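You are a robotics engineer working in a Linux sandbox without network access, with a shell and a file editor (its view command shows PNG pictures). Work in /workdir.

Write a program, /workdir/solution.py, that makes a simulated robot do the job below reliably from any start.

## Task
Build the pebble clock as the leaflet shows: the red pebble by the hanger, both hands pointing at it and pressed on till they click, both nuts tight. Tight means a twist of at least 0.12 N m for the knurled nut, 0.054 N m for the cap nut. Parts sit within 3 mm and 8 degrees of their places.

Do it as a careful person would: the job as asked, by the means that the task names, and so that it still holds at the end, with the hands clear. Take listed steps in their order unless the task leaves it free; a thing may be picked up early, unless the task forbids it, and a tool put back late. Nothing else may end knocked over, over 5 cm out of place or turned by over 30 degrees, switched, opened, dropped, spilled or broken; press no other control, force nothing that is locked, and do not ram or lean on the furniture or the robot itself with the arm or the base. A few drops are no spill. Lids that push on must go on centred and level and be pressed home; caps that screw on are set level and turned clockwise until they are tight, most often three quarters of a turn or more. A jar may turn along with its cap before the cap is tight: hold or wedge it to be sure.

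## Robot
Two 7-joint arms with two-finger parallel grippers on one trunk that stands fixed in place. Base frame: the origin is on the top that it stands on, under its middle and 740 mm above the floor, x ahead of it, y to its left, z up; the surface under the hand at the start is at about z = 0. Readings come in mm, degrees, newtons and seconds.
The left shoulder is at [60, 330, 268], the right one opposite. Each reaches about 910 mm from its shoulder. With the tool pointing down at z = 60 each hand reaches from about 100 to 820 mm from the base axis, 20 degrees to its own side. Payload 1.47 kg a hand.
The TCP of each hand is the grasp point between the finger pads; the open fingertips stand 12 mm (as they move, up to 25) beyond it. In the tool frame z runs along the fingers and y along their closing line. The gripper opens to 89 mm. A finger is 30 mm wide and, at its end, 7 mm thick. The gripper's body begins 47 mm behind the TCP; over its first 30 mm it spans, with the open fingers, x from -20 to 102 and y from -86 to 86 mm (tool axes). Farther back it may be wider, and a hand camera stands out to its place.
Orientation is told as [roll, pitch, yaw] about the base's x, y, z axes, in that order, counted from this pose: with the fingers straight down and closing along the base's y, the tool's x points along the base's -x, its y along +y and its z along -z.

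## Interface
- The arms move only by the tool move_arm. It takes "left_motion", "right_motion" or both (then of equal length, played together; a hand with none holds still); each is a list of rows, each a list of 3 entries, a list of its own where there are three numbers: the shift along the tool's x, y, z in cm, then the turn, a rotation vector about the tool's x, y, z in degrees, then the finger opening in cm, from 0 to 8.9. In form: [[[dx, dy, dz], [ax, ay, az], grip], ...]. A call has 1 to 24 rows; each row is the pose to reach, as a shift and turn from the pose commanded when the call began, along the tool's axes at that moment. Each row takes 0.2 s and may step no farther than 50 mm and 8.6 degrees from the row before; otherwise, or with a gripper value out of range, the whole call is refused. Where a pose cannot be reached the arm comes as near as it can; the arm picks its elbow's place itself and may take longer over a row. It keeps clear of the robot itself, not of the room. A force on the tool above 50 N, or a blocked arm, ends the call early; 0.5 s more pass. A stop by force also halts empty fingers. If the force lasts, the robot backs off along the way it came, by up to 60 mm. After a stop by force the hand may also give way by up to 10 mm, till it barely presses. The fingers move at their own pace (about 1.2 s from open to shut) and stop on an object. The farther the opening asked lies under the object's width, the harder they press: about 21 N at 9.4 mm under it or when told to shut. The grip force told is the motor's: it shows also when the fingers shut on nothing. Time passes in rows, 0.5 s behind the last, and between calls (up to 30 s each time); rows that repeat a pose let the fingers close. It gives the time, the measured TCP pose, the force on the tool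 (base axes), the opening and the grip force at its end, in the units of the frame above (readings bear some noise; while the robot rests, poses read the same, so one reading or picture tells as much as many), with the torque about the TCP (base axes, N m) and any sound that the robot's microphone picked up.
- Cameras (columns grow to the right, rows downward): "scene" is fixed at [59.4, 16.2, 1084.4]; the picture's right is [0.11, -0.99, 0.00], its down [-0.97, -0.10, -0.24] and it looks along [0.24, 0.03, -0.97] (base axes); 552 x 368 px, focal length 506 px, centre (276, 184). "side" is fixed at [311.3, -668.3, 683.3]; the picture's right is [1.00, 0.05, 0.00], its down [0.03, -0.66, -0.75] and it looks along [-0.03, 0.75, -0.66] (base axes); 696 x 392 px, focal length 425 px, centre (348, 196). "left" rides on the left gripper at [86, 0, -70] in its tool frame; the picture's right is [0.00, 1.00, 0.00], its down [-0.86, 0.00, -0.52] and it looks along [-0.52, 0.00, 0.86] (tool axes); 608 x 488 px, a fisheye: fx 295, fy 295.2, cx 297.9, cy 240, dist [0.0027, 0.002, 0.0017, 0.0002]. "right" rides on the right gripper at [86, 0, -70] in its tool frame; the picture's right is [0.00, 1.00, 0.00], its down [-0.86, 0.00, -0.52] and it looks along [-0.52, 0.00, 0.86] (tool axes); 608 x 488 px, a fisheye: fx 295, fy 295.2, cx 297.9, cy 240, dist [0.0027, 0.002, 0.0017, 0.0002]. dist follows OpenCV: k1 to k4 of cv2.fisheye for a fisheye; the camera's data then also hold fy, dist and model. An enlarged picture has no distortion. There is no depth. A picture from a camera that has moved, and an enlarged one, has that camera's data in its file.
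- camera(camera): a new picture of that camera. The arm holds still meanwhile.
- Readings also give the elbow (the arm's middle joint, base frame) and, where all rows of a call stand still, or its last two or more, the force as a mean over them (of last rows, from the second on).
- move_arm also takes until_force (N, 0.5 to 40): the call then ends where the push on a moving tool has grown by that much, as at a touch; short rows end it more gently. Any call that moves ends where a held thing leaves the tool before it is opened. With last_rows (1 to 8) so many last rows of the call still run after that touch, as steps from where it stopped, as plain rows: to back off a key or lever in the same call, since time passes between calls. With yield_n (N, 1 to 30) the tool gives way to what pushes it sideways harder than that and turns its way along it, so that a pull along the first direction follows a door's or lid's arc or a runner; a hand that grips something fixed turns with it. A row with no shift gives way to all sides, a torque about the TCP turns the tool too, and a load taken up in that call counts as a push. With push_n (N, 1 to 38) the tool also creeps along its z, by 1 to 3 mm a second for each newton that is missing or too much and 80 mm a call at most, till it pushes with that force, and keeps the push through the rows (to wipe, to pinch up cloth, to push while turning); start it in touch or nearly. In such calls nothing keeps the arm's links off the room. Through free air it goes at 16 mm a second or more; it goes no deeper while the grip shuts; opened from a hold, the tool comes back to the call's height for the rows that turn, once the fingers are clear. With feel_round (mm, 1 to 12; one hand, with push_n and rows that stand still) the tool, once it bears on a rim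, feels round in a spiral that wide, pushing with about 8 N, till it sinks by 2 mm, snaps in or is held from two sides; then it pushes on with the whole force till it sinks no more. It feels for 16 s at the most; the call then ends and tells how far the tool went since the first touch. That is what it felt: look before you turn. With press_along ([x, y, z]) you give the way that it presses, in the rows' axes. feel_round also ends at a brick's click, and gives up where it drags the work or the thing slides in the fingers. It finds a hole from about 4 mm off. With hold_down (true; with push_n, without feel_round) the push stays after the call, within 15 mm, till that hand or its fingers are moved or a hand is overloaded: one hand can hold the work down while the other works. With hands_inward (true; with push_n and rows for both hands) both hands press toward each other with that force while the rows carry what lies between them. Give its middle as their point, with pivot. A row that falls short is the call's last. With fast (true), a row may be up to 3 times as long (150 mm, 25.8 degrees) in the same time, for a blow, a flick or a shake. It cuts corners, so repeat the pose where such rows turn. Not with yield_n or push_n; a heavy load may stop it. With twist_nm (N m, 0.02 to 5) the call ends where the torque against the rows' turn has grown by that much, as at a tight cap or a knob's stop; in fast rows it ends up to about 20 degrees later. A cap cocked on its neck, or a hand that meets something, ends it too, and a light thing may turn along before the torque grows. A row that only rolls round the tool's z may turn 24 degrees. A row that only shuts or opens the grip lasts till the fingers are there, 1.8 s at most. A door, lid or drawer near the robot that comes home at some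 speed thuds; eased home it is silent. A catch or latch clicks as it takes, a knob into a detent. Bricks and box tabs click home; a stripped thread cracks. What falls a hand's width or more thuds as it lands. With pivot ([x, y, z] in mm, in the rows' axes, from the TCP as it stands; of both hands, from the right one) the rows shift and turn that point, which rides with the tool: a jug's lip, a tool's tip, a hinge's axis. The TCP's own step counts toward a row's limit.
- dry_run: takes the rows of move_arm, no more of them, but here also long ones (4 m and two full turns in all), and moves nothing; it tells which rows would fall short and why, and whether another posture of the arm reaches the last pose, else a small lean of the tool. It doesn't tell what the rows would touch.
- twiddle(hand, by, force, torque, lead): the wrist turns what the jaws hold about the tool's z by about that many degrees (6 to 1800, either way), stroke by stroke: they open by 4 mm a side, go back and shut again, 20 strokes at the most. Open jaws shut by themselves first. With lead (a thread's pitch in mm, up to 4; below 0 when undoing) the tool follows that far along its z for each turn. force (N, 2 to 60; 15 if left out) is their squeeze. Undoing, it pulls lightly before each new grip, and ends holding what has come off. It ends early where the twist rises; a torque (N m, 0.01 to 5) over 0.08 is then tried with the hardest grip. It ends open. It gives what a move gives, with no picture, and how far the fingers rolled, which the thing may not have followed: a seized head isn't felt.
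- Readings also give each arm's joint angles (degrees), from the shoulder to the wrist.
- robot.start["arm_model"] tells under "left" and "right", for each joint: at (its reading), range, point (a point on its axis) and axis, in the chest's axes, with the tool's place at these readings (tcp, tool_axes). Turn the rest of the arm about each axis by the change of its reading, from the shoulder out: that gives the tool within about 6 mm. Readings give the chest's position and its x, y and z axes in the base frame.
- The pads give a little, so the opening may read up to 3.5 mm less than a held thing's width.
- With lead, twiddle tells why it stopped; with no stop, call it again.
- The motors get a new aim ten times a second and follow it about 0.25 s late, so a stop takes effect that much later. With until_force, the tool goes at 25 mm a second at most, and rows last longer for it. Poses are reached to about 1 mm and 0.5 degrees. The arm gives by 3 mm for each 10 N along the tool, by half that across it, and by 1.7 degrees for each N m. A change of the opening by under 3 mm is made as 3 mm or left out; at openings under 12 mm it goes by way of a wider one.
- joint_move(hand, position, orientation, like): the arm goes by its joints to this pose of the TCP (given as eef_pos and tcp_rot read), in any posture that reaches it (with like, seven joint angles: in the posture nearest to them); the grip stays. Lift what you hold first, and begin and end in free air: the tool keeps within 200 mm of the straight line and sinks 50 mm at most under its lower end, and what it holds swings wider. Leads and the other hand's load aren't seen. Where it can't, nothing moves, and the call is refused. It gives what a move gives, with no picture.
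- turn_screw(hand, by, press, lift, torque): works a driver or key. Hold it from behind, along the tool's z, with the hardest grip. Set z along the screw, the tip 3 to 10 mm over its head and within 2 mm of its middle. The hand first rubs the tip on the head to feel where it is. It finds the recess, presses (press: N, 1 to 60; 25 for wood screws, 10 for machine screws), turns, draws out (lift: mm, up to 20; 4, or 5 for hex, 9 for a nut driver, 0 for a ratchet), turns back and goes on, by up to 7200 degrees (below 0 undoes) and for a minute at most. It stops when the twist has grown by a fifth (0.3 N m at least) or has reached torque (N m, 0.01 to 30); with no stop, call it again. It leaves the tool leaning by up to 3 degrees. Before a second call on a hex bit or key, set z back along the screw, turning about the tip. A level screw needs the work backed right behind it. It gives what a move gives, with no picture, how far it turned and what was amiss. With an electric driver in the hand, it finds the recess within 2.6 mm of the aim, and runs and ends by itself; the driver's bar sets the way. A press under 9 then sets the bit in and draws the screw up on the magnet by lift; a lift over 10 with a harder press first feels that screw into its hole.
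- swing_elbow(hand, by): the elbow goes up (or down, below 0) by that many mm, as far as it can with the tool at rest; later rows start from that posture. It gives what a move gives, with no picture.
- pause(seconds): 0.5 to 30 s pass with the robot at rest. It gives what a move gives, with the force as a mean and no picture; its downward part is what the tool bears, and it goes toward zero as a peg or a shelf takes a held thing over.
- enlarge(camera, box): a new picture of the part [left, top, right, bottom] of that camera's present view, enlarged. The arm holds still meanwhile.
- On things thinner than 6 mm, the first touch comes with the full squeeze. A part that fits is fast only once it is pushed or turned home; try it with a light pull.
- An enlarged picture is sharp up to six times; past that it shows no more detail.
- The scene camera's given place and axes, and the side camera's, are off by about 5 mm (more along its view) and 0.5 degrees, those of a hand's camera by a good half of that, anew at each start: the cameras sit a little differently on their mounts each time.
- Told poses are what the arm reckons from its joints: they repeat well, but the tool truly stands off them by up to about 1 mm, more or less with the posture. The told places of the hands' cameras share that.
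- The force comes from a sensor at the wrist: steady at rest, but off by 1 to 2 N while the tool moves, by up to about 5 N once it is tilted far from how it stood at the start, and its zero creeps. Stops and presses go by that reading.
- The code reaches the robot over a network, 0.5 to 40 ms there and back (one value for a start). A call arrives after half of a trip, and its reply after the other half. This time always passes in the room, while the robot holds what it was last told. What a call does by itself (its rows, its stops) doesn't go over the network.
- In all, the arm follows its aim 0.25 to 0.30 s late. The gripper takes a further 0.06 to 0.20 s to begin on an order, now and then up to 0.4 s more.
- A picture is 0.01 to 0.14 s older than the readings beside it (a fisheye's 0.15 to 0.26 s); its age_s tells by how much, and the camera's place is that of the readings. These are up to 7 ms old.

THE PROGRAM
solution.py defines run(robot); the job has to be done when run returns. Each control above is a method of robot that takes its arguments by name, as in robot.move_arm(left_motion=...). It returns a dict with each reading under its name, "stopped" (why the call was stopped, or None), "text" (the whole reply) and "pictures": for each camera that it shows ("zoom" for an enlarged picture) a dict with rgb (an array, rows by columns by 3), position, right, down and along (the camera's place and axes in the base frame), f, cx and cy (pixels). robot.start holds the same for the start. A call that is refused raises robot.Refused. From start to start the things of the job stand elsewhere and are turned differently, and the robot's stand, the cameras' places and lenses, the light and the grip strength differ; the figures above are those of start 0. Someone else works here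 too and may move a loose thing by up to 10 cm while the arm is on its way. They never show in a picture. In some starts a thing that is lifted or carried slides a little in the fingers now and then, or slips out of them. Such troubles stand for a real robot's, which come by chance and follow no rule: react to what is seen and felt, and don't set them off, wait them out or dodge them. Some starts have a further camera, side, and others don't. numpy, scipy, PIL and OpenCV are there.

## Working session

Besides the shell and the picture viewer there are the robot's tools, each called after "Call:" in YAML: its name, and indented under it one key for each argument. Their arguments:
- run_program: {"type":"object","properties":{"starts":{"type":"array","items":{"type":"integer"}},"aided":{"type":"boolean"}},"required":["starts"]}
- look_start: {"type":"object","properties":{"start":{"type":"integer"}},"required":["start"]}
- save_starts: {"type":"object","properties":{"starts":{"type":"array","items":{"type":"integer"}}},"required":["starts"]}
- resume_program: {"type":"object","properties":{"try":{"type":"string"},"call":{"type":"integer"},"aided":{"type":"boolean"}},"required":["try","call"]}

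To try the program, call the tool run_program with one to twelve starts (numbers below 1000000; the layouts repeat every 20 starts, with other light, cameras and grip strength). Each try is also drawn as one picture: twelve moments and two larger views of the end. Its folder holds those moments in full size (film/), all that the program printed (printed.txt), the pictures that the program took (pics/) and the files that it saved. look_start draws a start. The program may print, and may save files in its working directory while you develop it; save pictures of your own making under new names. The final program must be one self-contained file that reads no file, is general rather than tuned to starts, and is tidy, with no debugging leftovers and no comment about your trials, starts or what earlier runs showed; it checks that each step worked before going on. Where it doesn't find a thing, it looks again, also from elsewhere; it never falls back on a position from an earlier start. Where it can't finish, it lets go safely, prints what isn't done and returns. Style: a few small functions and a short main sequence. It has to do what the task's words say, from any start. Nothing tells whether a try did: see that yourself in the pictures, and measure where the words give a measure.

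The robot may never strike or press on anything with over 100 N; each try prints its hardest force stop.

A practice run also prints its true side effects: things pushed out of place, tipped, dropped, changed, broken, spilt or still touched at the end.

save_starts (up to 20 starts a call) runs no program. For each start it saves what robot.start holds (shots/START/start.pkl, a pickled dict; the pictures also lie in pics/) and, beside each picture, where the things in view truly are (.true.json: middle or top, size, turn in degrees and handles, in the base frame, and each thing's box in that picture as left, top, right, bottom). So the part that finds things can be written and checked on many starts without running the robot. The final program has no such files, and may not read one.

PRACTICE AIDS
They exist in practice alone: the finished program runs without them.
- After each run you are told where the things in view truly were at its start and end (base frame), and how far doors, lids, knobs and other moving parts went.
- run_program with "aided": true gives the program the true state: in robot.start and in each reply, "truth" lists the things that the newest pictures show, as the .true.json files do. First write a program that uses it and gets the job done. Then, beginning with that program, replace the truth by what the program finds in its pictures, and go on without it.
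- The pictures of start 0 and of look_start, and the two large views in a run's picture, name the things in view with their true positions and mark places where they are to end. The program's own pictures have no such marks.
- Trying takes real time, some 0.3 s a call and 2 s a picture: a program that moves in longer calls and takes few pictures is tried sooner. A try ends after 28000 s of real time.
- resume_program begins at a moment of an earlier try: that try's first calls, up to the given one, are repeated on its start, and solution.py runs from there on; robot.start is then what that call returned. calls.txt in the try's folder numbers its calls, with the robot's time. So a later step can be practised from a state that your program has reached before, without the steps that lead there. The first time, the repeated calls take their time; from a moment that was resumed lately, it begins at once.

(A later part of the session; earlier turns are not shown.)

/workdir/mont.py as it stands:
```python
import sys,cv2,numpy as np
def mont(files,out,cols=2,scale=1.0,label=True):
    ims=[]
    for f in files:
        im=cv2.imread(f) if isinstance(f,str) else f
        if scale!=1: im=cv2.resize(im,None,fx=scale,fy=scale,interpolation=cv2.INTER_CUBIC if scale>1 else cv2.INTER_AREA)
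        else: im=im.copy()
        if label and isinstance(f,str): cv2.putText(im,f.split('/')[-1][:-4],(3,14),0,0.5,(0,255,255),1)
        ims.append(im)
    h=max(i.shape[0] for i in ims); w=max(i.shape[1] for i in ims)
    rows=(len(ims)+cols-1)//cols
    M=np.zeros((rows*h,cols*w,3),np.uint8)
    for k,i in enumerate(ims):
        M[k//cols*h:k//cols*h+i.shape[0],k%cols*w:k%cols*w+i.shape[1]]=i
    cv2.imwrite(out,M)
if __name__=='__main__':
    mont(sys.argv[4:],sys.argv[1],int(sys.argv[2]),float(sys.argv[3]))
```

```bash
cd /workdir && cat src/e_arm.py src/f_plan.py
```

```text
# ---------------------------------------------------------------- the arms

class Space:
    """Tells how closely the hand and its camera's rays pass the things in a height map."""

    def __init__(self, heights):
        self.grown = functools.cache(lambda margin: cv2.dilate(heights, disc(2 * margin + 1)))

    def room(self, points, *margins):
        """How high the points stand over the things, these being widened by each margin."""
        uv = cells(points)
        return [(points[..., 2] - lookup(self.grown(margin), uv)).min(-1) for margin in margins]

    def crowding(self, places, R, hand):
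        """A cost for each place of the TCP: nothing with room all round, infinite in touch."""
        fingers, body = (np.float32(places)[..., None, :] + np.float32(points @ R.T) for points in hand)
        touch, close, near = self.room(fingers, 1, 3, 6)
        body_touch, body_near = self.room(body, 6, 12)
        cost = 14 * (close < 1) + 4 * (near < 1) + 3 * (touch < 1.6) + 10 * (body_near < 10)
        return np.where((touch < 1) | (body_touch < 4), np.inf, cost)

    def obstruction(self, target, way):
        """A cost for what stands before and behind a part that is seen from this direction."""
        steps = np.arange(-16, 200, 4.)
        rays = target + circle(11, 5, 8)[:, None] + steps[:, None] * way
        blocked = rays[..., 2] < lookup(self.grown(1), cells(rays))
        behind = blocked & (steps < 0) & (rays[..., 2] > target[2] - 3)
        return 70 * (blocked & (steps > 8)).any(1).mean() + 15 * behind.any(1).mean()


class Arm:
    def __init__(self, robot, readings, name):
        self.robot, self.readings, self.name = robot, readings, name
        self.mount, self.bias, self.white = np.zeros(6), np.zeros(3), np.full(3, 200.)
        self.opening, self.parked = min(self.gap(), OPEN), False
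        self.side, self.lens = (1 if name == 'left' else -1), robot.start['pictures'][name]
        model, chest = robot.start['arm_model'][name], np.array(robot.start['chest position'])
        self.zero, self.limits = np.array(model['at']), np.array(model['range'])
        self.points, self.axes = model['point'] + chest, unit(model['axis'])
        self.tcp, self.tool_axes = model['tcp'] + chest, np.array(model['tool_axes']).T
        self.shoulder = self.points[0] * [1, 1, 0]

    def call(self, control, **arguments):
        reply = getattr(self.robot, control)(**arguments)
        self.readings.update(reply)
        return reply

    def read(self, key):
        return np.array(self.readings[f'{self.name}_{key}'], float)

    def pose(self):
        return self.read('eef_pos') + self.bias, Rotation.from_euler('xyz', self.read('tcp_rot'), degrees=True).as_matrix() @ DOWN

    def gap(self):
        return float(self.read('finger_gap'))

    def holds(self):
        return self.read('grip_force') > 5 and self.gap() > self.opening + 1.5

    def forward(self, joints):
        """The tool's pose, and the joints' points and axes."""
        R, shift, points, axes = np.eye(3), np.zeros(3), [], []
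        for point, axis, turn in zip(self.points, self.axes, joints - self.zero):
            points.append(R @ point + shift)
            axes.append(R @ axis)
            R = R @ rot(axis * turn)
            shift = points[-1] - R @ point
        return R @ self.tcp + shift, R @ self.tool_axes, np.array(points), np.array(axes)

    def facing(self, p):
        """The easy posture turned towards a point."""
        return np.array([heading(p - self.shoulder) * self.axes[0, 2], 0, 0, 110, 0, 70, 0])

    def neutral(self, p):
        """The tool's yaw over a point with the last joint in the middle of its range."""
        return heading(self.forward(self.facing(p))[1][:, 1]) - 90

    def solve(self, p, R):
        """Joint angles that reach the pose with the elbow up, or None."""
        joints = self.facing(p)
        _, S, _, axes = self.forward(joints)
        joints[6] = wrap(heading(R[:, 1]) - heading(S[:, 1])) * np.sign(axes[6, 2])
        weights = np.array([1, 1, .05, 1, 1, 1, 1])
        for _ in range(25):
            tcp, S, points, axes = self.forward(joints)
            error = np.r_[p - tcp, cv2.Rodrigues(R @ S.T)[0][:, 0] * 200]
            if np.linalg.norm(error) < .5:
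                return joints
            J = np.r_[np.cross(axes, tcp - points).T, axes.T * 200]
            step = np.degrees(weights * (J.T @ np.linalg.solve(J * weights @ J.T + 30 * np.eye(6), error)))
            joints = np.clip(joints + step / max(1, abs(step).max() / 25), *(self.limits + [4, -4]).T)
        return None

    def strain(self, p, R):
        """A cost for a pose: for joints near their ends, a long reach, or passing near the camera pole."""
        out = (p - self.shoulder) * [1, 1, 0]
        reach = np.linalg.norm(out)
        passing = self.shoulder + out * np.clip(-self.shoulder @ out / reach ** 2, 0, 1)
        joints = self.solve(p, R) if np.linalg.norm(passing) > 100 else None
        if joints is None:
            return np.inf
        over = np.r_[abs(joints[[2, 4, 6]]) - [25, 90, 140], joints[3] - 155, 45 - joints[3], 7 - joints[5] / 2]
        return np.maximum(over, 0).sum() + max(reach - 600, 0) / 6

    def wrist_turn(self, p, R):
        """By how much the tool turns about the vertical on its way to this pose."""
        now, then = self.read('joint angles'), self.solve(p, R)
        if then is None:
            raise Trouble(f'the {self.name} arm cannot reach a pose')
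        rough = (then - now) @ self.forward((now + then) / 2)[3][:, 2]
        return rough + wrap(heading(R[:, 1]) - heading(self.pose()[1][:, 1]) - rough)

    def rows(self, rows, **options):
        motion = [[(shift / 10).tolist(), turn.tolist(), self.opening / 10] for shift, turn in rows]
        reply = self.call('move_arm', **{self.name + '_motion': motion}, **options)
        if 'left the tool' in (reply['stopped'] or ''):
            raise Trouble('the part slipped out of the fingers')
        return reply

    def stay(self, count, **options):
        return self.rows([(np.zeros(3), np.zeros(3))] * count, **options)

    def grip(self, opening):
        self.opening = float(opening)
        self.stay(1)

    def push(self, force, **options):
        """Presses straight down with this force."""
        return self.stay(5, push_n=force, press_along=(-UP @ self.pose()[1]).tolist(), **options)

    def move(self, *poses, rest=0, **options):
        """Goes through the poses along straight lines; tells why it stopped early, if it did."""
        steps, self.parked = [], False
        for (p0, R0), (p1, R1) in zip((self.pose(), *poses), poses):
            turn = rotvec(R0.T @ R1)
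            count = int(np.ceil(max(dist(p0, p1) / 45, np.linalg.norm(turn) / 7.8) - .01))
            steps += [(p0 + (p1 - p0) * k / count, R0 @ rot(turn * k / count)) for k in range(1, count + 1)]
        steps = (steps or [poses[-1]]) + [poses[-1]] * rest
        for first in range(0, len(steps), 22):
            p0, R0 = self.pose()
            rows = [((p - p0) @ R0, rotvec(R0.T @ R)) for p, R in steps[first:first + 22]]
            stopped = self.rows(rows, **options)['stopped']
            if stopped:
                return stopped
        return None

    def align(self, p, R):
        """Goes to a nearby pose as exactly as the arm can."""
        for _ in range(4):
            if self.move((p, R), rest=2):
                raise Trouble('the hand met something')
            now, S = self.pose()
            if dist(now[:2], p[:2]) < .3 and np.linalg.norm(rotvec(S.T @ R)) < .4:
                break

    def travel(self, p, R, space, load=()):
        """Goes to a pose through free air, round or over whatever stands between."""
        (p0, R0), yaw = self.pose(), self.wrist_turn(p, R)
        start, end = p0 - self.shoulder, p - self.shoulder
        swing, tip = heading(end) - heading(start), rotvec(R0.T @ spin(-yaw) @ R)
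        shares = np.linspace(0, 1, int(max(dist(p0, p) / 36, np.hypot(yaw, np.linalg.norm(tip)) / 7.5)) + 2)
        turns = np.array([spin(yaw * s) @ R0 @ rot(tip * s) for s in shares])
        arc = np.array([spin(swing * s) @ (start * (1 - s) + spin(-swing) @ end * s) for s in shares]) + self.shoulder
        hand = np.vstack([*gripper_points(*[round(max(self.opening, self.gap()))] * 2), *load]) @ turns.transpose(0, 2, 1)
        paths = []
        for bulge in (0, 60, -60, 120):
            path = arc + np.sin(np.pi * shares)[:, None] * [bulge, 0, 0]
            points = path[:, None] + hand
            room = np.minimum(space.room(points, 6)[0] - 4, points[..., 2].min(1) - FLOOR)
            safe = np.pad(path[:, 2] - room, 1)
            path[:, 2] = np.max([path[:, 2], safe[:-2], safe[1:-1], safe[2:]], 0)
            paths.append(((path - arc)[:, 2].max() + abs(bulge), path))
        path = min(paths, key=lambda choice: choice[0])[1]
        if path[:, 2].max() > 520:
            raise Trouble('no free way')
        if self.move(*zip(path, turns), (p, R), rest=2) or dist(self.pose()[0], p) > 6:
            raise Trouble(f'the {self.name} arm did not get where it should')

    def above(self, p, R, load=()):
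        """The place over a pose from which the fingers go down to it, flat side first."""
        way = unit(UP - R[2, 1] * R[:, 1])
        lowest = p[2] + (np.vstack([*gripper_points(30, 30), *load]) @ R[2]).min()
        return p + way * max(FLOOR + 2 - lowest, 25) / way[2]

    def park(self, space):
        if not self.parked:
            self.travel(np.array([250, 620 * self.side, 300.]), tool(-135 + 45 * self.side), space)
            self.parked = True

    def look(self, point, radius):
        """An enlarged view of the ball of this radius round a point."""
        p, R = self.pose()
        x, y, z = ((point - p) @ R - CAMERA) @ rot([0, -31, 0]) @ spin(90)
        middle = np.array([self.lens['cx'], self.lens['cy']]) + self.lens['f'] * np.arctan2(np.hypot(x, y), z) * unit([x, y])
        half = min(self.lens['f'] * radius / np.linalg.norm([x, y, z]), 240)
        middle = np.clip(middle, half, np.array(self.lens['rgb'].shape[1::-1]) - half)
        box = [int(edge) for edge in (*(middle - half), *(middle + half))]
        return View(self.call('enlarge', camera=self.name, box=box)['pictures']['zoom'], self)


# ---------------------------------------------------------------- planning a move

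LEANS = (-35, -28, -20, -10, 0, 10, 20, 30, 38, 46, 54)
GRIPS = grid((0, -3.5, 3.5, -7, 7, -10, 10, -12.5, 12.5), (0, 1.5, 2, 3.2, 4.5, 6, 7.2))   # across and into the pads
YAWS = np.arange(0, 360, 15.)


def grasps(part, space):
    """For each way of holding the tool: its places round the part, and their costs."""
    axis, body = part.R[:, 2], part.pieces()[0] - part.p
    first = heading(np.cross(UP, axis) if part.tilt() > 1 else part.R[:, 1])
    for yaw in first + YAWS:
        y = spin(yaw)[:, 0]
        if 'pebble' not in part.kind:
            y = y - axis * (y @ axis)
        if np.linalg.norm(y) < .8 or abs(unit(y)[2]) > .5:
            continue
        y = unit(y)
        down = unit(y * y[2] - UP)
        level = np.c_[np.cross(y, down), y, down]
        coaxial = np.clip(np.degrees(np.arctan2(-axis @ level[:, 0], -axis @ down)), LEANS[0], LEANS[-1])
        for lean in {*LEANS, round(coaxial)}:
            R = level @ rot([0, lean, 0])
            local = body @ R
            low, high = local[:, 1].min(), local[:, 1].max()
            contacts = np.array([local[abs(local[:, 1] - side) < .4].mean(0) for side in (low, high)])
            hold = np.min([np.minimum(15 - abs(GRIPS[:, 0] + x), GRIPS[:, 1] - z) for x, _, z in contacts], 0)
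            places = part.p - np.c_[GRIPS[:, 0], np.full(len(GRIPS), -(low + high) / 2), TIP - GRIPS[:, 1]] @ R.T
            grasp = SimpleNamespace(R=R, lean=lean, width=high - low, opening=round(high - low + 9))
            grasp.hand = gripper_points(round(grasp.width), grasp.opening)
            costs = (space.crowding(places, R, grasp.hand) + np.where(hold > -.5, 30 * np.exp(-hold / 2.5), np.inf)
                     + dist(*contacts[:, ::2]) + abs(lean) / 8 + 40 * abs(y[2]) + abs(GRIPS[:, 0]) / 5)
            if np.isfinite(costs).any():
                yield grasp, places, costs


def seat_goals(table, seats, part, grasp):
    """How a part that is held this way can go onto one of the seats."""
    R, fit = upright(part.R), FITS[part.kind]
    askew = angle(grasp.R[:, 2], -part.R[:, 2])
    if 'nut' in part.kind:
        costs = np.where((askew < 3) & (GRIPS[:, 0] == 0), 0, np.inf)
    else:
        costs = askew * (.2 if 'pebble' in part.kind else .6)
    yaws = [table.dial.yaw - heading(R[:, 0])] if 'hand' in part.kind else YAWS
    places = np.array([table.dial.seat(*seat) for seat in seats])
    yield costs, SimpleNamespace(R=R, places=places, yaws=yaws, reach=fit.reach, slack=fit.slack, seats=seats)


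def rest_goals(spots, part, grasp):
    """How it can be laid on a free spot, so that it is easier to take from there."""
    for lean in LEANS:
        R = rot(grasp.R[:, 1] * (lean - grasp.lean)) @ part.R
        height = -(np.vstack(SHAPES[part.kind]) @ R[2]).min()
        tilt = angle(R[:, 2], UP)
        cost = abs(tilt - 60) if 'pebble' in part.kind else tilt / 2 + max(tilt - 40, 0)
        yield cost + abs(lean) / 8, SimpleNamespace(R=R, places=spots + UP * (height + .3), yaws=YAWS,
                                                    reach=height - 1.6, slack=6, seats=None)


def free_spots(heights, near):
    """A few places on the bare table with room all round."""
    room = cv2.distanceTransform(np.uint8(heights == 0), cv2.DIST_L2, 5)
    spots, chosen = grid(range(130, 500, 15), range(-525, 530, 15), [0]), []
    reach = dist(abs(spots), [60, 330, 0])
    costs = np.maximum(85 - lookup(room, cells(spots)), 0) * 8 + np.maximum(290 - reach, 0) * 2 + dist(spots, near) / 2
    for spot in spots[np.argsort(costs)[:150]]:
        if len(chosen) < 4 and all(dist(spot, other) > 50 for other in chosen):
            chosen.append(spot)
    return np.array(chosen)


def plan_move(arms, part, choices, goals, space, noise):
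    """The best arm, grasp and tool pose for bringing the part to one of its goals."""
    def options():
        for grasp, places, costs in choices:
            for extra, goal in goals(part, grasp):
                turn = goal.R @ part.R.T
                below = -(grasp.hand[0] @ (turn @ grasp.R)[2]).min() - (places - part.p) @ turn[2]
                short = np.maximum(below - goal.reach, 0)
                total = np.where(short < goal.slack + .05, costs + extra + 3 * short, np.inf)
                k = total.argmin()
                yield total[k] + noise(), (grasp, places[k], goal, short[k])

    def with_arm(grasp, p, goal, short):
        for arm in arms:
            cost = arm.strain(p, grasp.R) + arm.strain(arm.above(p, grasp.R), grasp.R) / 2 + 4 * arm.parked
            yield cost + noise(), (arm, grasp, p, goal, short)

    def with_place(arm, grasp, p, goal, short):
        for yaw in goal.yaws:
            turn = spin(yaw) @ goal.R @ part.R.T
            R, places = turn @ grasp.R, goal.places + UP * short + turn @ (p - part.p)
            for k, cost in enumerate(space.crowding(places + UP, R, grasp.hand)):
                yield cost + abs(wrap(yaw)) / 40, (SimpleNamespace(
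                    arm=arm, part=part, grasp=grasp, pick=p, place=places[k], R=R, short=short,
                    seat=goal.seats and goal.seats[k]),)

    def reachable(plan):
        yield plan.arm.strain(plan.place, plan.R), plan

    return cheapest(options(), with_arm, with_place, reachable)


def plan_part(arms, table, part, seats, noise):
    """Straight onto a seat where that is safe; else to a free spot, lying better."""
    heights = table.heights(but=part, more=slices(part))
    space = Space(heights)
    choices = list(grasps(part, space))
    cost, plan = plan_move(arms, part, choices, functools.partial(seat_goals, table, seats), space, noise)
    if cost > 70:
        goals = functools.partial(rest_goals, free_spots(heights, part.p))
        other_cost, other = plan_move(arms, part, choices, goals, space, noise)
        plan = other if other_cost + 40 < cost else plan
    if plan is None:
        raise Trouble(f'there is no way to take the {part.kind}')
    return plan


def slices(part):
    """A part's peg or blade in short lengths, as obstacles for the fingers."""
    k = 2 if 'pebble' in part.kind else 0
    for piece in SHAPES[part.kind][1:]:
        points = np.vstack([piece[:, None] * s + piece[None] * (1 - s) for s in np.linspace(0, .5, 12)]).reshape(-1, 3)
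        for start in np.arange(piece[:, k].min(), piece[:, k].max(), 4):
            yield points[abs(points[:, k] - start - 2) < 3] @ part.R.T + part.p


def way_out(dial, part):
    """The shortest shift that frees a part which lies partly under the dial."""
    over = morph(fill(SIZE, [cells(s) for s in (dial.body(), *dial.solids())]), cv2.MORPH_DILATE, 7)
    for shift in np.vstack([circle(radius, 0) for radius in range(0, 40, 3)]):
        if part.p[2] < FACE and not lookup(over, cells(part.points() + shift)).any():
            return shift
    return np.zeros(3)


def viewpoint(arm, space, target, views):
    """A tool pose from which the camera sees the target freely and from a new side."""
    (p0, R0), hand = arm.pose(), gripper_points(OPEN, OPEN)

    def ways():
        for azimuth, elevation in grid(range(0, 360, 30), (45, 60, 78)):
            way = spin(azimuth) @ rot([0, -elevation, 0])[:, 0]
            alike = sum(max(55 - angle(way, view.p - target), 0) for view in views)
            yield space.obstruction(target, way) + 2 * alike + elevation / 10, (azimuth, way)

    def poses(azimuth, way):
        for turn, lean, distance in grid((-40, 0, 40), (-20, 0), (200, 260)):
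            R = tool(azimuth + 180 + turn, lean)
            p = target + way * distance - R @ CAMERA
            if angle(hand[0] - CAMERA, -way @ R).min() > 13:
                yield (distance - 200 - lean) / 5 + dist(p, p0) / 50, (p, R)

    def checked(p, R):
        cost = space.crowding(p - 8 * UP, R, hand) + arm.strain(p, R)
        yield cost + (abs(arm.wrist_turn(p, R)) / 12 if np.isfinite(cost) else 0), (p, R)

    return cheapest(ways(), poses, checked)[1]
```

```bash
cd /workdir && cat src/g_job.py; cat dev.py mk.sh off.py st.py
```

```text
# ---------------------------------------------------------------- looking round

STATIONS = ((170, 125), (430, 125), (430, 375), (250, 400))    # mirrored for the right arm


class Scout:
    """Moves the hand cameras about and keeps the table's model up to date."""

    def __init__(self, robot):
        readings = dict(robot.start)
        self.arms = [Arm(robot, readings, name) for name in ('left', 'right')]
        self.table, self.calibrated = Table(), False

    def space(self, but=None):
        return Space(self.table.heights(but))

    def go(self, arm, p, R, load=(), space=None):
        space = space or self.space()
        for other in self.arms:
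            if other is not arm:
                other.park(space)
        arm.travel(p, R, space, load)

    def overlook(self, arm, spot):
        """A wide view straight down on a spot."""
        poses = [(spot + 420 * UP - R @ CAMERA, R) for R in (tool(yaw, 15) for yaw in YAWS)]
        space = self.space()

        def checked(p, R):
            cost = space.crowding(p, R, gripper_points(OPEN, OPEN)) + arm.strain(p, R)
            yield cost + (abs(arm.wrist_turn(p, R)) / 25 if np.isfinite(cost) else 0), (p, R)

        pose = cheapest(((abs(dist(p[:2], arm.shoulder[:2]) - 420) / 15, (p, R)) for p, R in poses), checked)[1]
        if pose is None:
            return []
        arm.opening = OPEN
        self.go(arm, *pose, space=space)
        return [arm.look(spot, 205)]

    def survey(self, shift):
        """Finds the dial, the obstacles and all parts that are not known yet or have moved."""
        table = self.table
        views = [view for arm in self.arms for x, y in STATIONS
                 for view in self.overlook(arm, np.array([x, y * arm.side, 0]) + shift)]
        dial = find_dial(views)
        if not self.calibrated:
            for arm in self.arms:
                whiten(arm, dial, views)
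        dial = refine_dial(dial, views)
        if dial is None:
            raise Trouble('the dial is not in full view')
        table.dial = turn_to_hanger(dial, views)
        table.map(views)
        if not self.calibrated:
            for arm in self.arms[::-1]:
                self.calibrate(arm)
            table.map([view.correct(view.arm.mount, view.arm.bias) for view in views])
            self.calibrated = True
        table.forget_missing(views)
        self.gather(table.strays(views))

    def calibrate(self, arm):
        """Finds how the camera sits on its mount from five views of the dial's twelve holes."""
        dial, views = self.table.dial, []
        middle = dial.at(UP * FACE)
        for turn, lean in ((90, 0), (0, 0), (0, 25), (0, -20), (-90, 0)):
            R = tool(arm.neutral(middle) + turn, lean)
            self.go(arm, middle - R @ [-20, 0, 115], R)
            views.append(arm.look(middle, 90))
        spots = [dark_spots(view) for view in views]

        def errors(x):
            holes = Dial(*x[6:]).holes()
            found = [view.correct(x[:6], 0).on(uv, holes[0, 2]) for view, uv in zip(views, spots)]
            return np.array([holes - seen[dist(holes[:, None], seen).argmin(1)] for seen in found])[..., :2]

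        fit = least_squares(lambda x: np.r_[errors(x).ravel(), x[:3] * .02], np.r_[np.zeros(6), dial.p[:2], dial.yaw, 0],
                            loss='soft_l1', f_scale=.5)
        if np.median(abs(errors(fit.x))) > .4:
            raise Trouble(f'the {arm.name} camera could not be calibrated')
        arm.mount, arm.bias = fit.x[:6], arm.bias - UP * fit.x[9]
        self.table.dial = Dial(*fit.x[6:9])

    def gather(self, strays):
        """Takes a close look at each of the strays, nearest first."""
        table, todo = self.table, []
        for colour, p in strays:
            if all(other != colour or dist(p[:2], q[:2]) > 19 for other, q in todo):
                todo.append((colour, p))
        here = self.arms[0].pose()[0]
        while todo:
            colour, p = todo.pop(int(np.argmin([dist(here, q) for _, q in todo])))
            if table.lacking(colour) and all(dist(p[:2], part.p[:2]) > 12 for part in table.parts()):
                self.locate(colour, p)
                here = p

    def locate(self, colour, near):
        """Recognises the part near a point from three or more sides and adds it to the loose ones."""
        table, space, views, planes, hidden = self.table, self.space(), [], [], []
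        arm = min(self.arms, key=lambda arm: dist(near, arm.shoulder) + 60 * arm.parked)
        arm.opening = OPEN
        while len(views) < 5 and (pose := viewpoint(arm, space, near, views)):
            self.go(arm, *pose, space=space)
            views.append(arm.look(near, 50))
            hidden.append(table.hidden(views[-1], near))
            planes.append(outline(views[-1], views[-1].colour(colour), hidden[-1], near, 14))
            sides = sum(len(some) > 10 for some in planes)
            if len(views) - sides > 1 + sides:
                break
            if sides >= 3:
                part, score = max((recognise(kind, np.vstack(planes)) for kind in table.lacking(colour)), key=lambda f: f[1])
                if score > .42 and np.median([filled(view, part, mask) for view, mask in zip(views, hidden)]) > .75:
                    if part.tilt() < (12 if 'nut' in part.kind else 5):
                        part.R = upright(part.R)
                    table.loose.append(part)
                    return part
        return None

    def inspect(self, arm, part, axes, give, but=None):
        """The part as one view from here shows it, or None if it is not about where it should be."""
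        view = arm.look(part.points().mean(0), 45 if 'hand' in part.kind else 26)
        hidden = self.table.hidden(view, part.p, but)
        planes = outline(view, view.colour(COLOURS[part.kind]), hidden, part.p, 8)
        if len(planes) < 10:
            return None
        seen, score = follow(part, planes, axes, give)
        return seen if score > .45 and filled(view, seen, hidden) > .75 else None

    def sight_dial(self, arm):
        """Brings the dial's pose up to date with one wide view from where the hand is."""
        dial = refine_dial(self.table.dial, [arm.look(self.table.dial.at(UP * FACE), 160)])
        if dial is None:
            raise Trouble('the dial has moved')
        self.table.dial = dial


def whiten(arm, dial, views):
    """Takes the dial's face as that camera's white."""
    face = dial.at(np.vstack([circle(radius, FACE) for radius in (30, 45, 85)]))
    pixels = np.vstack([lookup(view.rgb, view.px(face))[view.shows(face)] for view in views if view.arm is arm])
    if len(pixels) < 8:
        raise Trouble(f'the {arm.name} camera did not see the dial')
    arm.white = np.median(pixels, 0)


def dark_spots(view):
    grey = view.rgb.mean(2)
    spots = grey < .72 * cv2.morphologyEx(grey, cv2.MORPH_CLOSE, disc(41))
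    _, _, stats, middles = cv2.connectedComponentsWithStats(spots.astype(np.uint8))
    middles = middles[(stats[:, 4] > 50) & (stats[:, 4] < 900)]
    if len(middles) < 6:
        raise Trouble("the dial's holes are not in view")
    return middles


# ---------------------------------------------------------------- building

class Builder(Scout):
    def __init__(self, robot):
        super().__init__(robot)
        self.plan, self.doubt, self.random = None, 0, np.random.default_rng(0)

    def advance(self):
        """Brings one part of the current step onto its seat, or nearer to it."""
        table = self.table
        seats = table.open_seats()
        parts = [part for part in table.loose if any(part.kind == seat[0] for seat in seats)]
        if not parts:
            raise Trouble(f'the {seats[0][0]} was not found')
        for part, seat in itertools.product(parts, seats):
            if table.sits_on(part, seat):
                return self.drive_home(part, seat)
        part = max(parts, key=lambda part: (round(part.tilt() / 20), -MARKS.count(part.kind)))
        self.plan = plan = plan_part(self.arms, table, part, [seat for seat in seats if seat[0] == part.kind],
                                     lambda: self.doubt * self.random.random())
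        self.pick(plan)
        if plan.seat:
            self.mount(plan)
        else:
            self.lay_down(plan, plan.place, plan.R)
            laid = plan.held.moved(plan.place, plan.R)
            if not self.locate(COLOURS[part.kind], laid.p):
                raise Trouble(f'the {part.kind} rolled away')

    def pick(self, plan):
        arm, part, R = plan.arm, plan.part, plan.grasp.R
        arm.opening = plan.grasp.opening
        self.go(arm, arm.above(plan.pick, R), R)
        self.table.loose.remove(part)
        seen = self.inspect(arm, part, np.eye(3), (4, 4, .3, 1, 1, 6))
        if seen is None or dist(seen.p, part.p) > 3.5:
            raise Trouble(f'the {part.kind} is no longer where it was')
        plan.pick = p = plan.pick + (seen.p - part.p) * [1, 1, 0]
        arm.align(arm.above(p, R), R)
        if arm.move((p, R), rest=1, until_force=4) and arm.pose()[0][2] > p[2] + 1:
            raise Trouble(f'the fingers met something beside the {part.kind}')
        plan.held = seen.within(*arm.pose())
        plan.held.p[1] -= np.mean([f(plan.held.pieces()[0][:, 1]) for f in (min, max)])
        arm.grip(max(plan.grasp.width - 10, 3))
        if not arm.holds() or abs(arm.gap() - plan.grasp.width) > 3.5:
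            raise Trouble(f'the {part.kind} is not in the fingers')
        p = p + way_out(self.table.dial, seen)
        if arm.move((p + UP, R), (p + 14 * UP, R), until_force=6):
            raise Trouble(f'the {part.kind} is caught')

    def carry(self, plan, p, R):
        load = plan.held.pieces()
        self.go(plan.arm, plan.arm.above(p, R, load), R, load)
        if not plan.arm.holds():
            raise Trouble(f'the {plan.part.kind} slipped out of the fingers')

    def lay_down(self, plan, p, R):
        self.carry(plan, p, R)
        plan.arm.move((p, R), until_force=3)
        self.release(plan.arm, plan.grasp.opening)

    def release(self, arm, opening):
        arm.grip(opening)
        p, R = arm.pose()
        arm.move((arm.above(p, R), R), rest=2)

    def mount(self, plan):
        """Sets the held part onto its seat and presses or screws it home."""
        arm, kind, fit = plan.arm, plan.part.kind, FITS[plan.part.kind]
        self.carry(plan, plan.place, plan.R)
        self.sight_dial(arm)
        p, R = arm.pose()
        now = plan.held.moved(p, R)
        now = self.inspect(arm, now, R, (1.5, .3, 1, 1, 3, 5)) or now
        turn = np.eye(3) if 'nut' in kind else upright(now.R) @ now.R.T
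        if 'hand' in kind:
            turn = spin(self.table.dial.yaw - heading(turn @ now.R[:, 0])) @ turn
        p, R = self.table.dial.seat(*plan.seat) + turn @ (p - now.p), turn @ R
        self.insert(arm, kind, p, R, plan.short)
        if 'nut' in kind:
            self.tighten(arm, kind, p[2])
        else:
            clicked = self.press(arm, kind)
        self.release(arm, plan.grasp.opening)
        part = self.check(arm, Part(kind, self.table.dial.seat(*plan.seat), turn @ now.R), plan.seat)
        if part.p[2] > fit.seat + 1.5 or ('hand' in kind and not clicked):
            self.table.loose.append(part)
        else:
            self.table.fit(part, plan.seat)

    def insert(self, arm, kind, p, R, short):
        """Lowers the part towards the pose that seats it, feeling round where it bears on a rim."""
        fit = FITS[kind]
        arm.align(p + UP * (fit.entry + 3), R)
        for radius in (2.5, 4, 5, None):
            now, R = arm.pose()
            arm.move((np.r_[now[:2], p[2] + short], R), until_force=3.5)
            if arm.pose()[0][2] < p[2] + fit.home:
                return
            if radius:
                arm.push(8, feel_round=radius)
        raise Trouble(f'the {kind} does not go on')

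    def press(self, arm, kind):
        """Presses a pebble in, or a hand on till it clicks; tells whether it did."""
        for force in (10,) if 'pebble' in kind else (12, 17, 22, 27):
            clicked = 'snap' in arm.push(force)['text']
            if clicked:
                break
        arm.push(1)
        return clicked

    def tighten(self, arm, kind, seated):
        """Turns a nut till it is tight; seated is the TCP's height with the nut home."""
        fit = FITS[kind]
        arm.push(4)
        for _ in range(7):
            p, R = arm.pose()
            if p[2] < seated:
                arm.move((np.r_[p[:2], seated + .5], R))
            turns = min(5, (arm.pose()[0][2] - seated + .7) / fit.pitch)
            reply = arm.call('twiddle', hand=arm.name, by=360 * turns, force=18, torque=fit.torque, lead=fit.pitch)
            arm.opening = arm.gap()
            if 'rose to the torque' in (reply['stopped'] or ''):
                return
        raise Trouble(f'the {kind} does not get tight')

    def check(self, arm, expected, seat):
        """Looks at a part that should be on its seat."""
        part = self.inspect(arm, expected, np.eye(3), (.7, .7, 5, 2, 2, 15))
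        if part is None or not self.table.sits_on(part, seat):
            raise Trouble(f'the {expected.kind} is not on its seat')
        return part

    def drive_home(self, part, seat):
        """Presses or screws home a part that sits on its seat already."""
        table, kind, fit = self.table, part.kind, FITS[part.kind]
        table.loose.remove(part)
        opening = 2 * round(SHAPES[kind][0][:, 0].max() + 5) if 'nut' in kind else 8
        tips = -fit.reach if 'nut' in kind else SHAPES[kind][0][:, 2].max()
        space, hand, lift = self.space(), gripper_points(opening, opening), UP * (tips + TIP)
        options = [(space.crowding(part.p + lift, tool(yaw), hand) + 4 * arm.parked, (arm, tool(yaw)))
                   for arm in self.arms for yaw in YAWS]
        choice = cheapest(options, lambda arm, R: [(arm.strain(part.p + lift, R), (arm, R))])[1]
        if choice is None:
            raise Trouble(f'the {kind} is out of reach')
        arm, R = choice
        arm.opening = opening
        self.go(arm, arm.above(part.p + lift, R), R)
        self.sight_dial(arm)
        home = table.dial.seat(*seat)
        arm.align(np.r_[home[:2], part.p[2] + 4] + lift, R)
        if 'nut' in kind:
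            arm.move((np.r_[home[:2], part.p[2]] + lift, R), until_force=3.5)
            arm.grip(opening - 20)
            self.tighten(arm, kind, (home + lift)[2])
        else:
            arm.move((home + lift - UP, R), until_force=3.5)
            self.press(arm, kind)
        self.release(arm, opening)
        part = self.check(arm, Part(kind, home, part.R), seat)
        if part.p[2] > fit.seat + 1.5:
            raise Trouble(f'the {kind} is not home')
        table.fit(part, seat)

    def let_go(self):
        """Puts back whatever is still held and lifts both hands clear."""
        for arm in self.arms:
            p, R = arm.pose()
            if arm.holds() and not arm.move((arm.above(p, R, self.plan.held.pieces()), R), until_force=4):
                self.lay_down(self.plan, self.plan.pick, self.plan.grasp.R)
            elif p[2] < FLOOR + TIP:
                self.release(arm, arm.gap() + 8 if arm.holds() else arm.gap())


def run(robot):
    builder = Builder(robot)
    table, moves = builder.table, 0
    for attempt in range(14):
        try:
            builder.let_go()
            builder.survey(spin(100 * attempt)[:, 0] * 45 * (attempt > 0))
            while table.open_seats() and moves < 60:
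                builder.advance()
                moves, builder.doubt = moves + 1, builder.doubt / 2
            break
        except (Trouble, robot.Refused) as trouble:
            print('Looking again:', trouble)
            builder.doubt += 5
    builder.let_go()
    for arm in builder.arms:
        arm.park(builder.space())
    undone = [seat[0] for step in STEPS for seat in step if seat not in table.fitted]
    print('Not done: ' + ', '.join(undone) if undone else 'The clock is built.')


# ======================= development harness
import time, traceback, contextlib, pickle
_T0=time.time(); _S=dict(truth={},n=0,clock=0)
def _f(x,k=1): return np.round(np.asarray(x,float),k).tolist()
def _log(*a): print('%4d %5d'%(time.time()-_T0,_S['clock']),*a,flush=True)
def _part(q): return None if q is None else '%s %s t%.0f h%.0f'%(q.kind[:6],_f(q.p),q.tilt(),heading(q.R[:,0] if q.tilt()<5 or 'hand' in q.kind else q.R[:,2]))
def _true(q):
    T=_S.get('now') or []
    if q is None or not T: return ''
    c=q.p+q.R@({'hour hand':[15.4,0,0],'minute hand':[23.4,0,0]}.get(q.kind,[0,0,0]) if 'pebble' not in q.kind else [0,0,(SHAPES[q.kind][0][:,2].max()-19)/2])
    t=min(T,key=lambda t:dist(t['centre'],c))
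    return '| true d%s t%s y%s'%(_f(c-t['centre']),t['tilt'],t['yaw']) if dist(t['centre'],c)<25 else '| true none'
def _wrap(owner,name,after=None,before=None):
    old=owner[name] if isinstance(owner,dict) else getattr(owner,name)
    def new(*a,**k):
        t=time.time()
        if before: before(*a,**k)
        r=old(*a,**k); _S['dt']=time.time()-t
        if after: after(r,*a,**k)
        return r
    if isinstance(owner,dict): owner[name]=new
    else: setattr(owner,name,new)
def _call(r,arm,control,**k):
    _S['n']+=1; _S['clock']=r.get('clock',_S['clock'])
    if r.get('truth'): _S['now']=r['truth']
    if control=='enlarge': return
    o={a:(round(b,2) if isinstance(b,float) else b) for a,b in k.items() if 'motion' not in a and a not in('press_along','hand')}
    ex=[l[:90].replace('the force on the tool changed by as much as was asked','touch').split('; the comm')[0] for l in r['text'].split('\n') if not l.startswith(('left_','right_','chest','clock','left joints','right joints'))]
    rows=k.get(arm.name+'_motion',[])
    if o or ex or VERBOSE or (rows and rows[-1][2]!=_S.get('g') and len(rows)==1):
        _log('   #%d'%_S['n'],arm.name[0],len(rows),o,_f(arm.pose()[0]),_f(arm.read('tcp_rot'),0),'F',_f(arm.read('ft_force')),'g%.1f/%.0f'%(arm.gap(),arm.read('grip_force')),*ex)
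    if rows: _S['g']=rows[-1][2]
def _look(v,arm,point,radius): _S.setdefault('views',[]).append(v); _S['views']=_S['views'][-8:]; v.n=_S['n']
def _outline(r,view,mask,hidden,near,reach): view.mask,view.hid,view.planes=mask,hidden,r
def _save(tag,views,parts):
    ims=[]
    for v in views:
        im=v.rgb[:,:,::-1].astype(np.uint8).copy()
        if hasattr(v,'hid'):
            im[v.hid]=im[v.hid]*.75+(40,0,0); cv2.drawContours(im,contours(v.mask&~v.hid),-1,(0,255,0),1)
        for q,c in zip(parts,((0,0,255),(255,255,0))):
            if q is not None:
                for s in q.pieces(): cv2.drawContours(im,contours(v.cover([s])),-1,c,1)
        ims.append(cv2.resize(im,(608,608)))
    if ims: cv2.imwrite('%04d_%s.jpg'%(_S['n'],tag.replace(' ','_')),np.hstack(ims),[1,85])
def _dump(tag,views,**more):
    D=[dict(rgb=v.rgb.astype(np.uint8),f=v.f,c=v.centre,p=v.p,A=v.A,pose=v.pose,gap=v.gap,white=v.arm.white,hid=getattr(v,'hid',None)) for v in views]
    pickle.dump((D,more),open('%04d_%s.pk'%(_S['n'],tag.replace(' ','_')),'wb'))
def _pre_locate(s,colour,near): _S['views']=[]; _S['scores']=[]
def _locate(r,s,colour,near):
    _log('locate',colour,_f(near,0),len(_S['views']),_S['views'] and _S['views'][0].arm.name[0],_S['scores'][-3:],'->',_part(r),_true(r),'%.0fs'%_S['dt']); _save('loc',_S['views'],[r])
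    if r is None or len(_S['views'])>3 or (r.tilt()>1): _dump('loc',_S['views'],colour=colour,near=near)
def _inspect(r,s,arm,part,axes,give,but=None):
    v=_S['views'][-1]; q,sc=_S.pop('follow',(None,0))
    _log(' inspect #%d'%_S['n'],_part(part),'n',len(v.planes),'sc %.2f'%sc,'fill %.2f'%_S.pop('fill',-1),'OK' if r else 'NO',q and ('d',_f((q.p-part.p)@axes),_f(rotvec(q.R@part.R.T)@axes,0)),_true(q or part)); _save('ins',[v],[q,part])
    if r is None: _dump('ins',[v],part=(part.kind,part.p,part.R),axes=axes,give=give)
def _plan(p,arms,table,part,seats,noise):
    h=part.within(p.pick,p.grasp.R)
    _log('PLAN',_part(part),p.arm.name[0],'yaw %.0f lean %.0f roll %.0f'%(heading(p.grasp.R[:,1])-90,p.grasp.lean,np.degrees(np.arcsin(p.grasp.R[2,1]))),'off %.1f depth %.1f w %.1f'%(h.p[0],TIP-h.p[2],p.grasp.width),'->',p.seat and _f(p.seat[1:],0),_f(p.place,0),'yaw %.0f tip %.0f'%(heading(p.R[:,1])-90,angle(p.R[:,2],-UP)),'t%.0f short %.1f'%(h.moved(p.place,p.R).tilt(),p.short),'cost',_S.pop('costs',0),'%.1fs'%_S['dt'])
def _dial(r,s,arm=None):
    d=s.table.dial; T=[t for t in _S.get('now') or [] if 'dial' in t['name']]
    _log(' dial',_f(d.p),'%.1f'%d.yaw,T and ('true',_f(np.array(T[0]['centre'])-14.5*spin(T[0]['yaw']+90)[:,0])[:2],T[0]['yaw']+90))
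_G=globals()
_wrap(Arm,'call',_call); _wrap(Arm,'look',_look); _wrap(_G,'outline',_outline); _wrap(Scout,'locate',_locate,_pre_locate); _wrap(Scout,'inspect',_inspect)
_wrap(_G,'recognise',lambda r,kind,pl:_S['scores'].append((kind[:3],round(float(r[1]),2))))
_wrap(_G,'follow',lambda r,*a:_S.update(follow=r)); _wrap(_G,'filled',lambda r,*a:_S.update(fill=r)); _wrap(_G,'plan_part',_plan)
_wrap(_G,'plan_move',lambda r,*a:_S.setdefault('costs',[]).append(round(float(r[0]),1)))
_wrap(Scout,'sight_dial',_dial,lambda s,arm:None); _wrap(Scout,'calibrate',lambda r,s,arm:(_log('cal',arm.name,_f(arm.mount,2),_f(arm.bias[2],2)),_dial(r,s)))
_wrap(Table,'strays',lambda r,t,views:(_log('strays',len(r),'loose',len(t.loose),'fitted',len(t.fitted)),_save('survey',views,[])))
_wrap(Table,'fit',lambda r,t,part,seat:_log('FITTED',_part(part),len(t.fitted)))
_wrap(_G,'refine_dial',lambda r,d,views,**k:r is None and (_save('nodial',views,[]),_dump('nodial',views,dial=(*d.p[:2],d.yaw,d.p[2]))))
_run=run
def run(robot):
    if ONLY:
        keep=[[s for s in step if ONLY(s)] for step in STEPS]
        Table.open_seats=lambda t:next(filter(None,([s for s in st if s not in t.fitted] for st in keep)),[])
    if SKIP_GREY:
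        g=Scout.gather; Scout.gather=lambda s,strays:g(s,[x for x in strays if x[1][1]<190])
    with open('log.txt','w') as f, contextlib.redirect_stdout(f):
        try: _run(robot)
        except Exception: traceback.print_exc(file=f)
        _log('end')
    L=open('log.txt').read().split('\n')
    print('\n'.join([l[:150] for l in L if l.startswith(('Looking','Not done','The clock','Traceback'))]+L[-2:]))
#!/bin/bash
# mk.sh            -> clean solution.py
# mk.sh dev [opts] -> with harness
cd /workdir
cat src/[a-g]_*.py > solution.py
if [ "$1" = dev ]; then printf '\nVERBOSE=False; ONLY=None; SKIP_GREY=False\n%s\n' "$2" >> solution.py; cat dev.py >> solution.py; fi
python3 -c "import ast;ast.parse(open('solution.py').read())" && wc -l solution.py
import glob,pickle,time,sys
exec(''.join(open(f).read() for f in sorted(glob.glob('/workdir/src/[a-g]_*.py'))))
from tr import truth
from mont import mont
class FA:
    def __init__(s): s.mount=np.zeros(6); s.bias=np.zeros(3); s.white=np.full(3,200.)
    def pose(s): return s._p
    def gap(s): return s._g
def old(f,arm,gap=88.8):
    d=pickle.load(open(f,'rb')); arm._p=d['pose']; arm._g=gap; A=d['A']
    return View(dict(rgb=d['rgb'],f=d['f'],cx=d['c'][0],cy=d['c'][1],position=d['p'],right=A[:,0],down=A[:,1],along=A[:,2]),arm)
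def white(views,dial):
    for a in set(v.arm for v in views): whiten(a,dial,views)
def fake(s):
    r=SimpleNamespace(start=pickle.load(open(f'shots/{s}/start.pkl','rb')),Refused=KeyError); return Builder(r)
def undump(f):
    D,more=pickle.load(open(f,'rb')); V=[]
    for d in D:
        v=View.__new__(View); a=FA(); a.white=d['white']; v.arm=a; v.rgb=d['rgb'].astype(np.float32)+.5; v.shape=v.rgb.shape[:2]; v.f=d['f']; v.centre=d['c']; v.p=d['p']; v.A=d['A']; v.pose=d['pose']; v.gap=d['gap']; v.hid=d['hid']; v.told=(v.p,v.A); V.append(v)
    return V,more
def draw(v,parts=(),mask=None):
    im=v.rgb[:,:,::-1].astype(np.uint8).copy()
    if mask is not None: cv2.drawContours(im,contours(mask),-1,(0,255,0),1)
    for q in parts:
        for s in q.pieces(): cv2.drawContours(im,contours(v.cover([s])),-1,(0,0,255),1)
    return im
import sys,cv2,numpy as np,glob
# st.py run scale files...  : stack strips
d=glob.glob('/workdir/runs/'+sys.argv[1]+'*')[0]; s=float(sys.argv[2]); W=int(1600/(608*s))
T=[]
for n in sys.argv[3:]:
    for f in sorted(glob.glob(f'{d}/{int(n):04d}_*.jpg')):
        im=cv2.imread(f)
        for k in range(im.shape[1]//608):
            t=cv2.resize(im[:,k*608:k*608+608],None,fx=s,fy=s,interpolation=cv2.INTER_AREA); cv2.putText(t,f'{n}.{k}',(3,14),0,.5,(0,255,255),1); T.append(t)
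from mont import mont
mont(T,'/workdir/v/a.png',min(W,len(T)),1,False)
```

View /workdir/start0/pics/000_scene.png

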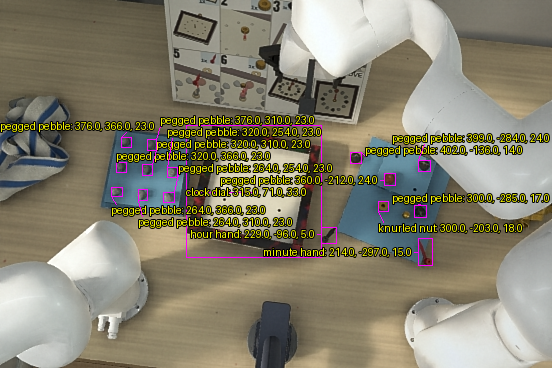

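```bash
cd /workdir && cat t6.py; cat x1.py; ls runs/020_start12 | head -100; ls runs/021_start12 | head; cat t5.py; nproc; free -g
```

```text
exec(open('off.py').read())
np.set_printoptions(precision=2,suppress=True,linewidth=200)
def mk(d):
    v=View.__new__(View); v.told=d['told']; v.f=d['f']; v.centre=d['c']; v.pose=d['pose']; v.spots=d['spots']; return v
for s in (12,9):
  out,P,yaw=pickle.load(open(f'runs/021_start{s}/x.pk','rb'))
  for name in ('left','right'):
    O=[o for o in out if o[0]==name]; V=[mk(o[3][-1]) for o in O]
    def errors(x,V):
        holes=Dial(*x[6:]).holes(); F=[v.correct(x[:6],0).on(v.spots,holes[0,2]) for v in V]
        return np.array([holes-seen[dist(holes[:,None],seen).argmin(1)] for seen in F])[...,:2]
    def cal(V): return least_squares(lambda x:np.r_[errors(x,V).ravel(),x[:3]*.02],np.r_[np.zeros(6),P[:2],yaw,0],loss='soft_l1',f_scale=.5).x
    x=cal(V); E=np.median(errors(x,V),1); print(s,name,x,'rms',np.sqrt((E**2).mean(0)))
    for k in range(3): I=np.random.default_rng(k).choice(22,7,replace=False); y=cal([V[i] for i in I]); print('   sub',y,np.sqrt((np.median(errors(y,V),1)**2).mean(0)))
    D=[np.median(errors(x,[mk(o[3][0])]),1)[0]-e for o,e in zip(O,E) if len(o[3])>1]; print('  first-second',np.round(np.linalg.norm(D,axis=1),2))
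    if s==12:
      for o,e in zip(O[:12],E): print('     ',o[1].round(),o[2][-1].round(),e)

def run(robot):
    import pickle
    b=Builder(robot); rng=np.random.default_rng(1); out=[]
    d=[t for t in robot.start['truth'] if 'dial' in t['name']][0]; yaw=d['yaw']+90
    dial=Dial(*(np.array(d['centre'])-14.5*spin(yaw)[:,0])[:2],yaw); M=dial.at(UP*FACE)
    b.table.dial=dial; W=np.zeros(SIZE,np.float32); W[int(440+80):]=1; b.table.wall_heights=W*np.minimum(25+3.5*W.cumsum(0),285).astype(np.float32)
    sp=b.space()
    for arm in b.arms:
        k=0
        while k<22:
            R=tool(arm.neutral(M)+rng.uniform(-130,130),rng.choice([-20,0,0,25])); o=np.array([rng.uniform(-70,70),rng.uniform(-90,90),rng.uniform(90,200)]); p=M-R@o
            if sp.crowding(p-20*UP,R,gripper_points(89,89))>0 or arm.strain(p,R)>5: continue
            k+=1; b.go(arm,p,R,space=sp); V=[arm.look(M,95)]; q=[arm.read('joint angles')]
            if k%2: arm.stay(3); V.append(arm.look(M,95)); q.append(arm.read('joint angles'))
            out.append((arm.name,o,q,[dict(told=v.told,f=v.f,c=v.centre,pose=v.pose,spots=dark_spots(v)) for v in V]))
    pickle.dump((out,dial.p,yaw),open('x.pk','wb'))
0021_nodial.jpg
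0021_nodial.pk
0064_survey.jpg
0078_loc.jpg
0078_loc.pk
0084_loc.jpg
0090_loc.jpg
0097_loc.jpg
0103_loc.jpg
0103_loc.pk
0109_loc.jpg
0109_loc.pk
0119_loc.jpg
0119_loc.pk
0131_loc.jpg
0131_loc.pk
0138_loc.jpg
0144_loc.jpg
0144_loc.pk
0151_loc.jpg
0151_loc.pk
0159_loc.jpg
0159_loc.pk
0166_loc.jpg
0166_loc.pk
0172_loc.jpg
0172_loc.pk
0178_loc.jpg
0184_loc.jpg
0186_ins.jpg
0196_ins.jpg
0210_ins.jpg
0210_ins.pk
0243_survey.jpg
0255_loc.jpg
0255_loc.pk
0261_loc.jpg
0261_loc.pk
0273_loc.jpg
0273_loc.pk
0284_loc.jpg
0284_loc.pk
0305_survey.jpg
0317_loc.jpg
0317_loc.pk
0328_loc.jpg
0328_loc.pk
0340_loc.jpg
0340_loc.pk
0351_loc.jpg
0351_loc.pk
0371_survey.jpg
0379_loc.jpg
0393_loc.jpg
0393_loc.pk
0404_loc.jpg
0404_loc.pk
0417_loc.jpg
0417_loc.pk
0434_ins.jpg
0436_ins.jpg
0471_survey.jpg
0491_survey.jpg
0513_survey.jpg
0534_survey.jpg
0553_nodial.jpg
0553_nodial.pk
0573_survey.jpg
calls.txt
film
film.png
log.txt
pics
printed.txt
solution.py
calls.txt
film
film.png
pics
printed.txt
solution.py
x.pk
exec(open('off.py').read())
np.set_printoptions(precision=2,suppress=True,linewidth=200)
for n,kind,p0,yaw in ((131,'minute hand',[341,-368,4.5],157),(144,'grey pebble',[264,254,29],43),(151,'grey pebble',[264,310,29],-155),(166,'grey pebble',[320,366,29],-129),(103,'red pebble',[349,-200,29],-152)):
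    V,m=undump(glob.glob(f'runs/020_start12/{n:04d}*.pk')[0])
    PL=[outline(v,v.colour(m['colour']),v.hid,m['near'],14) for v in V]
    best=None
    for y in range(0,360,20):
        R0=spin(y); c=np.array(p0)-(R0[:,0]*23.4 if 'hand' in kind else 0); pieces=Part(kind,c,R0).visible()
        def res(x):
            R=rot(x[3:6])@R0; out=[]
            for k,(v,pl) in enumerate(zip(V,PL)):
                out.append(misfit(pieces,pl,(c+x[:3]+v.A[:,:2]@x[6+2*k:8+2*k])[None],R[None])[0][0])
            return np.r_[np.concatenate(out),x[6:]*.1]
        r=least_squares(res,np.zeros(6+2*len(V)),loss='soft_l1',f_scale=.3,max_nfev=25,diff_step=None,jac=lambda x:np.array([(res(x+e*.01)-res(x))/.01 for e in np.eye(len(x))]).T)
        if best is None or r.cost<best[0].cost: best=(r,c,R0)
    r,c,R0=best; R=rot(r.x[3:6])@R0
    print(kind,c+r.x[:3],'tilt',angle(R[:,2],UP).round(1),heading(R[:,0]).round(),'score',np.mean(1/(1+(r.fun/.3)**2)).round(2),'mean',np.median(r.fun).round(2),'offs',r.x[6:],[ (int(heading(v.pose[1][:,1])-90),int(angle(v.pose[1][:,2],-UP)),int(dist(v.p,c))) for v in V])
def col(v,u):
    r,g,b=np.log(v.rgb[int(u[1]/.52),int(u[0]/.52)]/v.arm.white+.03); return np.round([r-b,g-(r+b)/2,(r+g+b)/3],2)
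V,m=undump('runs/020_start12/0119_loc.pk'); v=V[1]
print('wood',col(v,(100,60)),'shadow',col(v,(158,100)),'under',col(v,(165,143)),col(v,(165,149)),'stone',col(v,(150,175)),'matside',col(v,(80,213)),'rackside',col(v,(200,215)),'mat',col(v,(50,260)),'vein',col(v,(175,165)))
V,m=undump('runs/020_start12/0078_loc.pk'); v=V[0]
print('wood',col(v,(100,260)),'shadow',col(v,(150,108)),'side',col(v,(135,128)),'top',col(v,(168,145)),'blade',col(v,(125,190)),'matside',col(v,(186,150)))
V,m=undump('runs/020_start12/0144_loc.pk'); v=V[0]
print('wood',col(v,(280,160)),'stone',col(v,(130,160)),col(v,(135,180)),'matside',col(v,(100,63)),'rackside',col(v,(100,103)),'mat',col(v,(50,160)))
2
               total        used        free      shared  buff/cache   available
Mem:               3           0           3           0           0           3
Swap:              0           0           0
```

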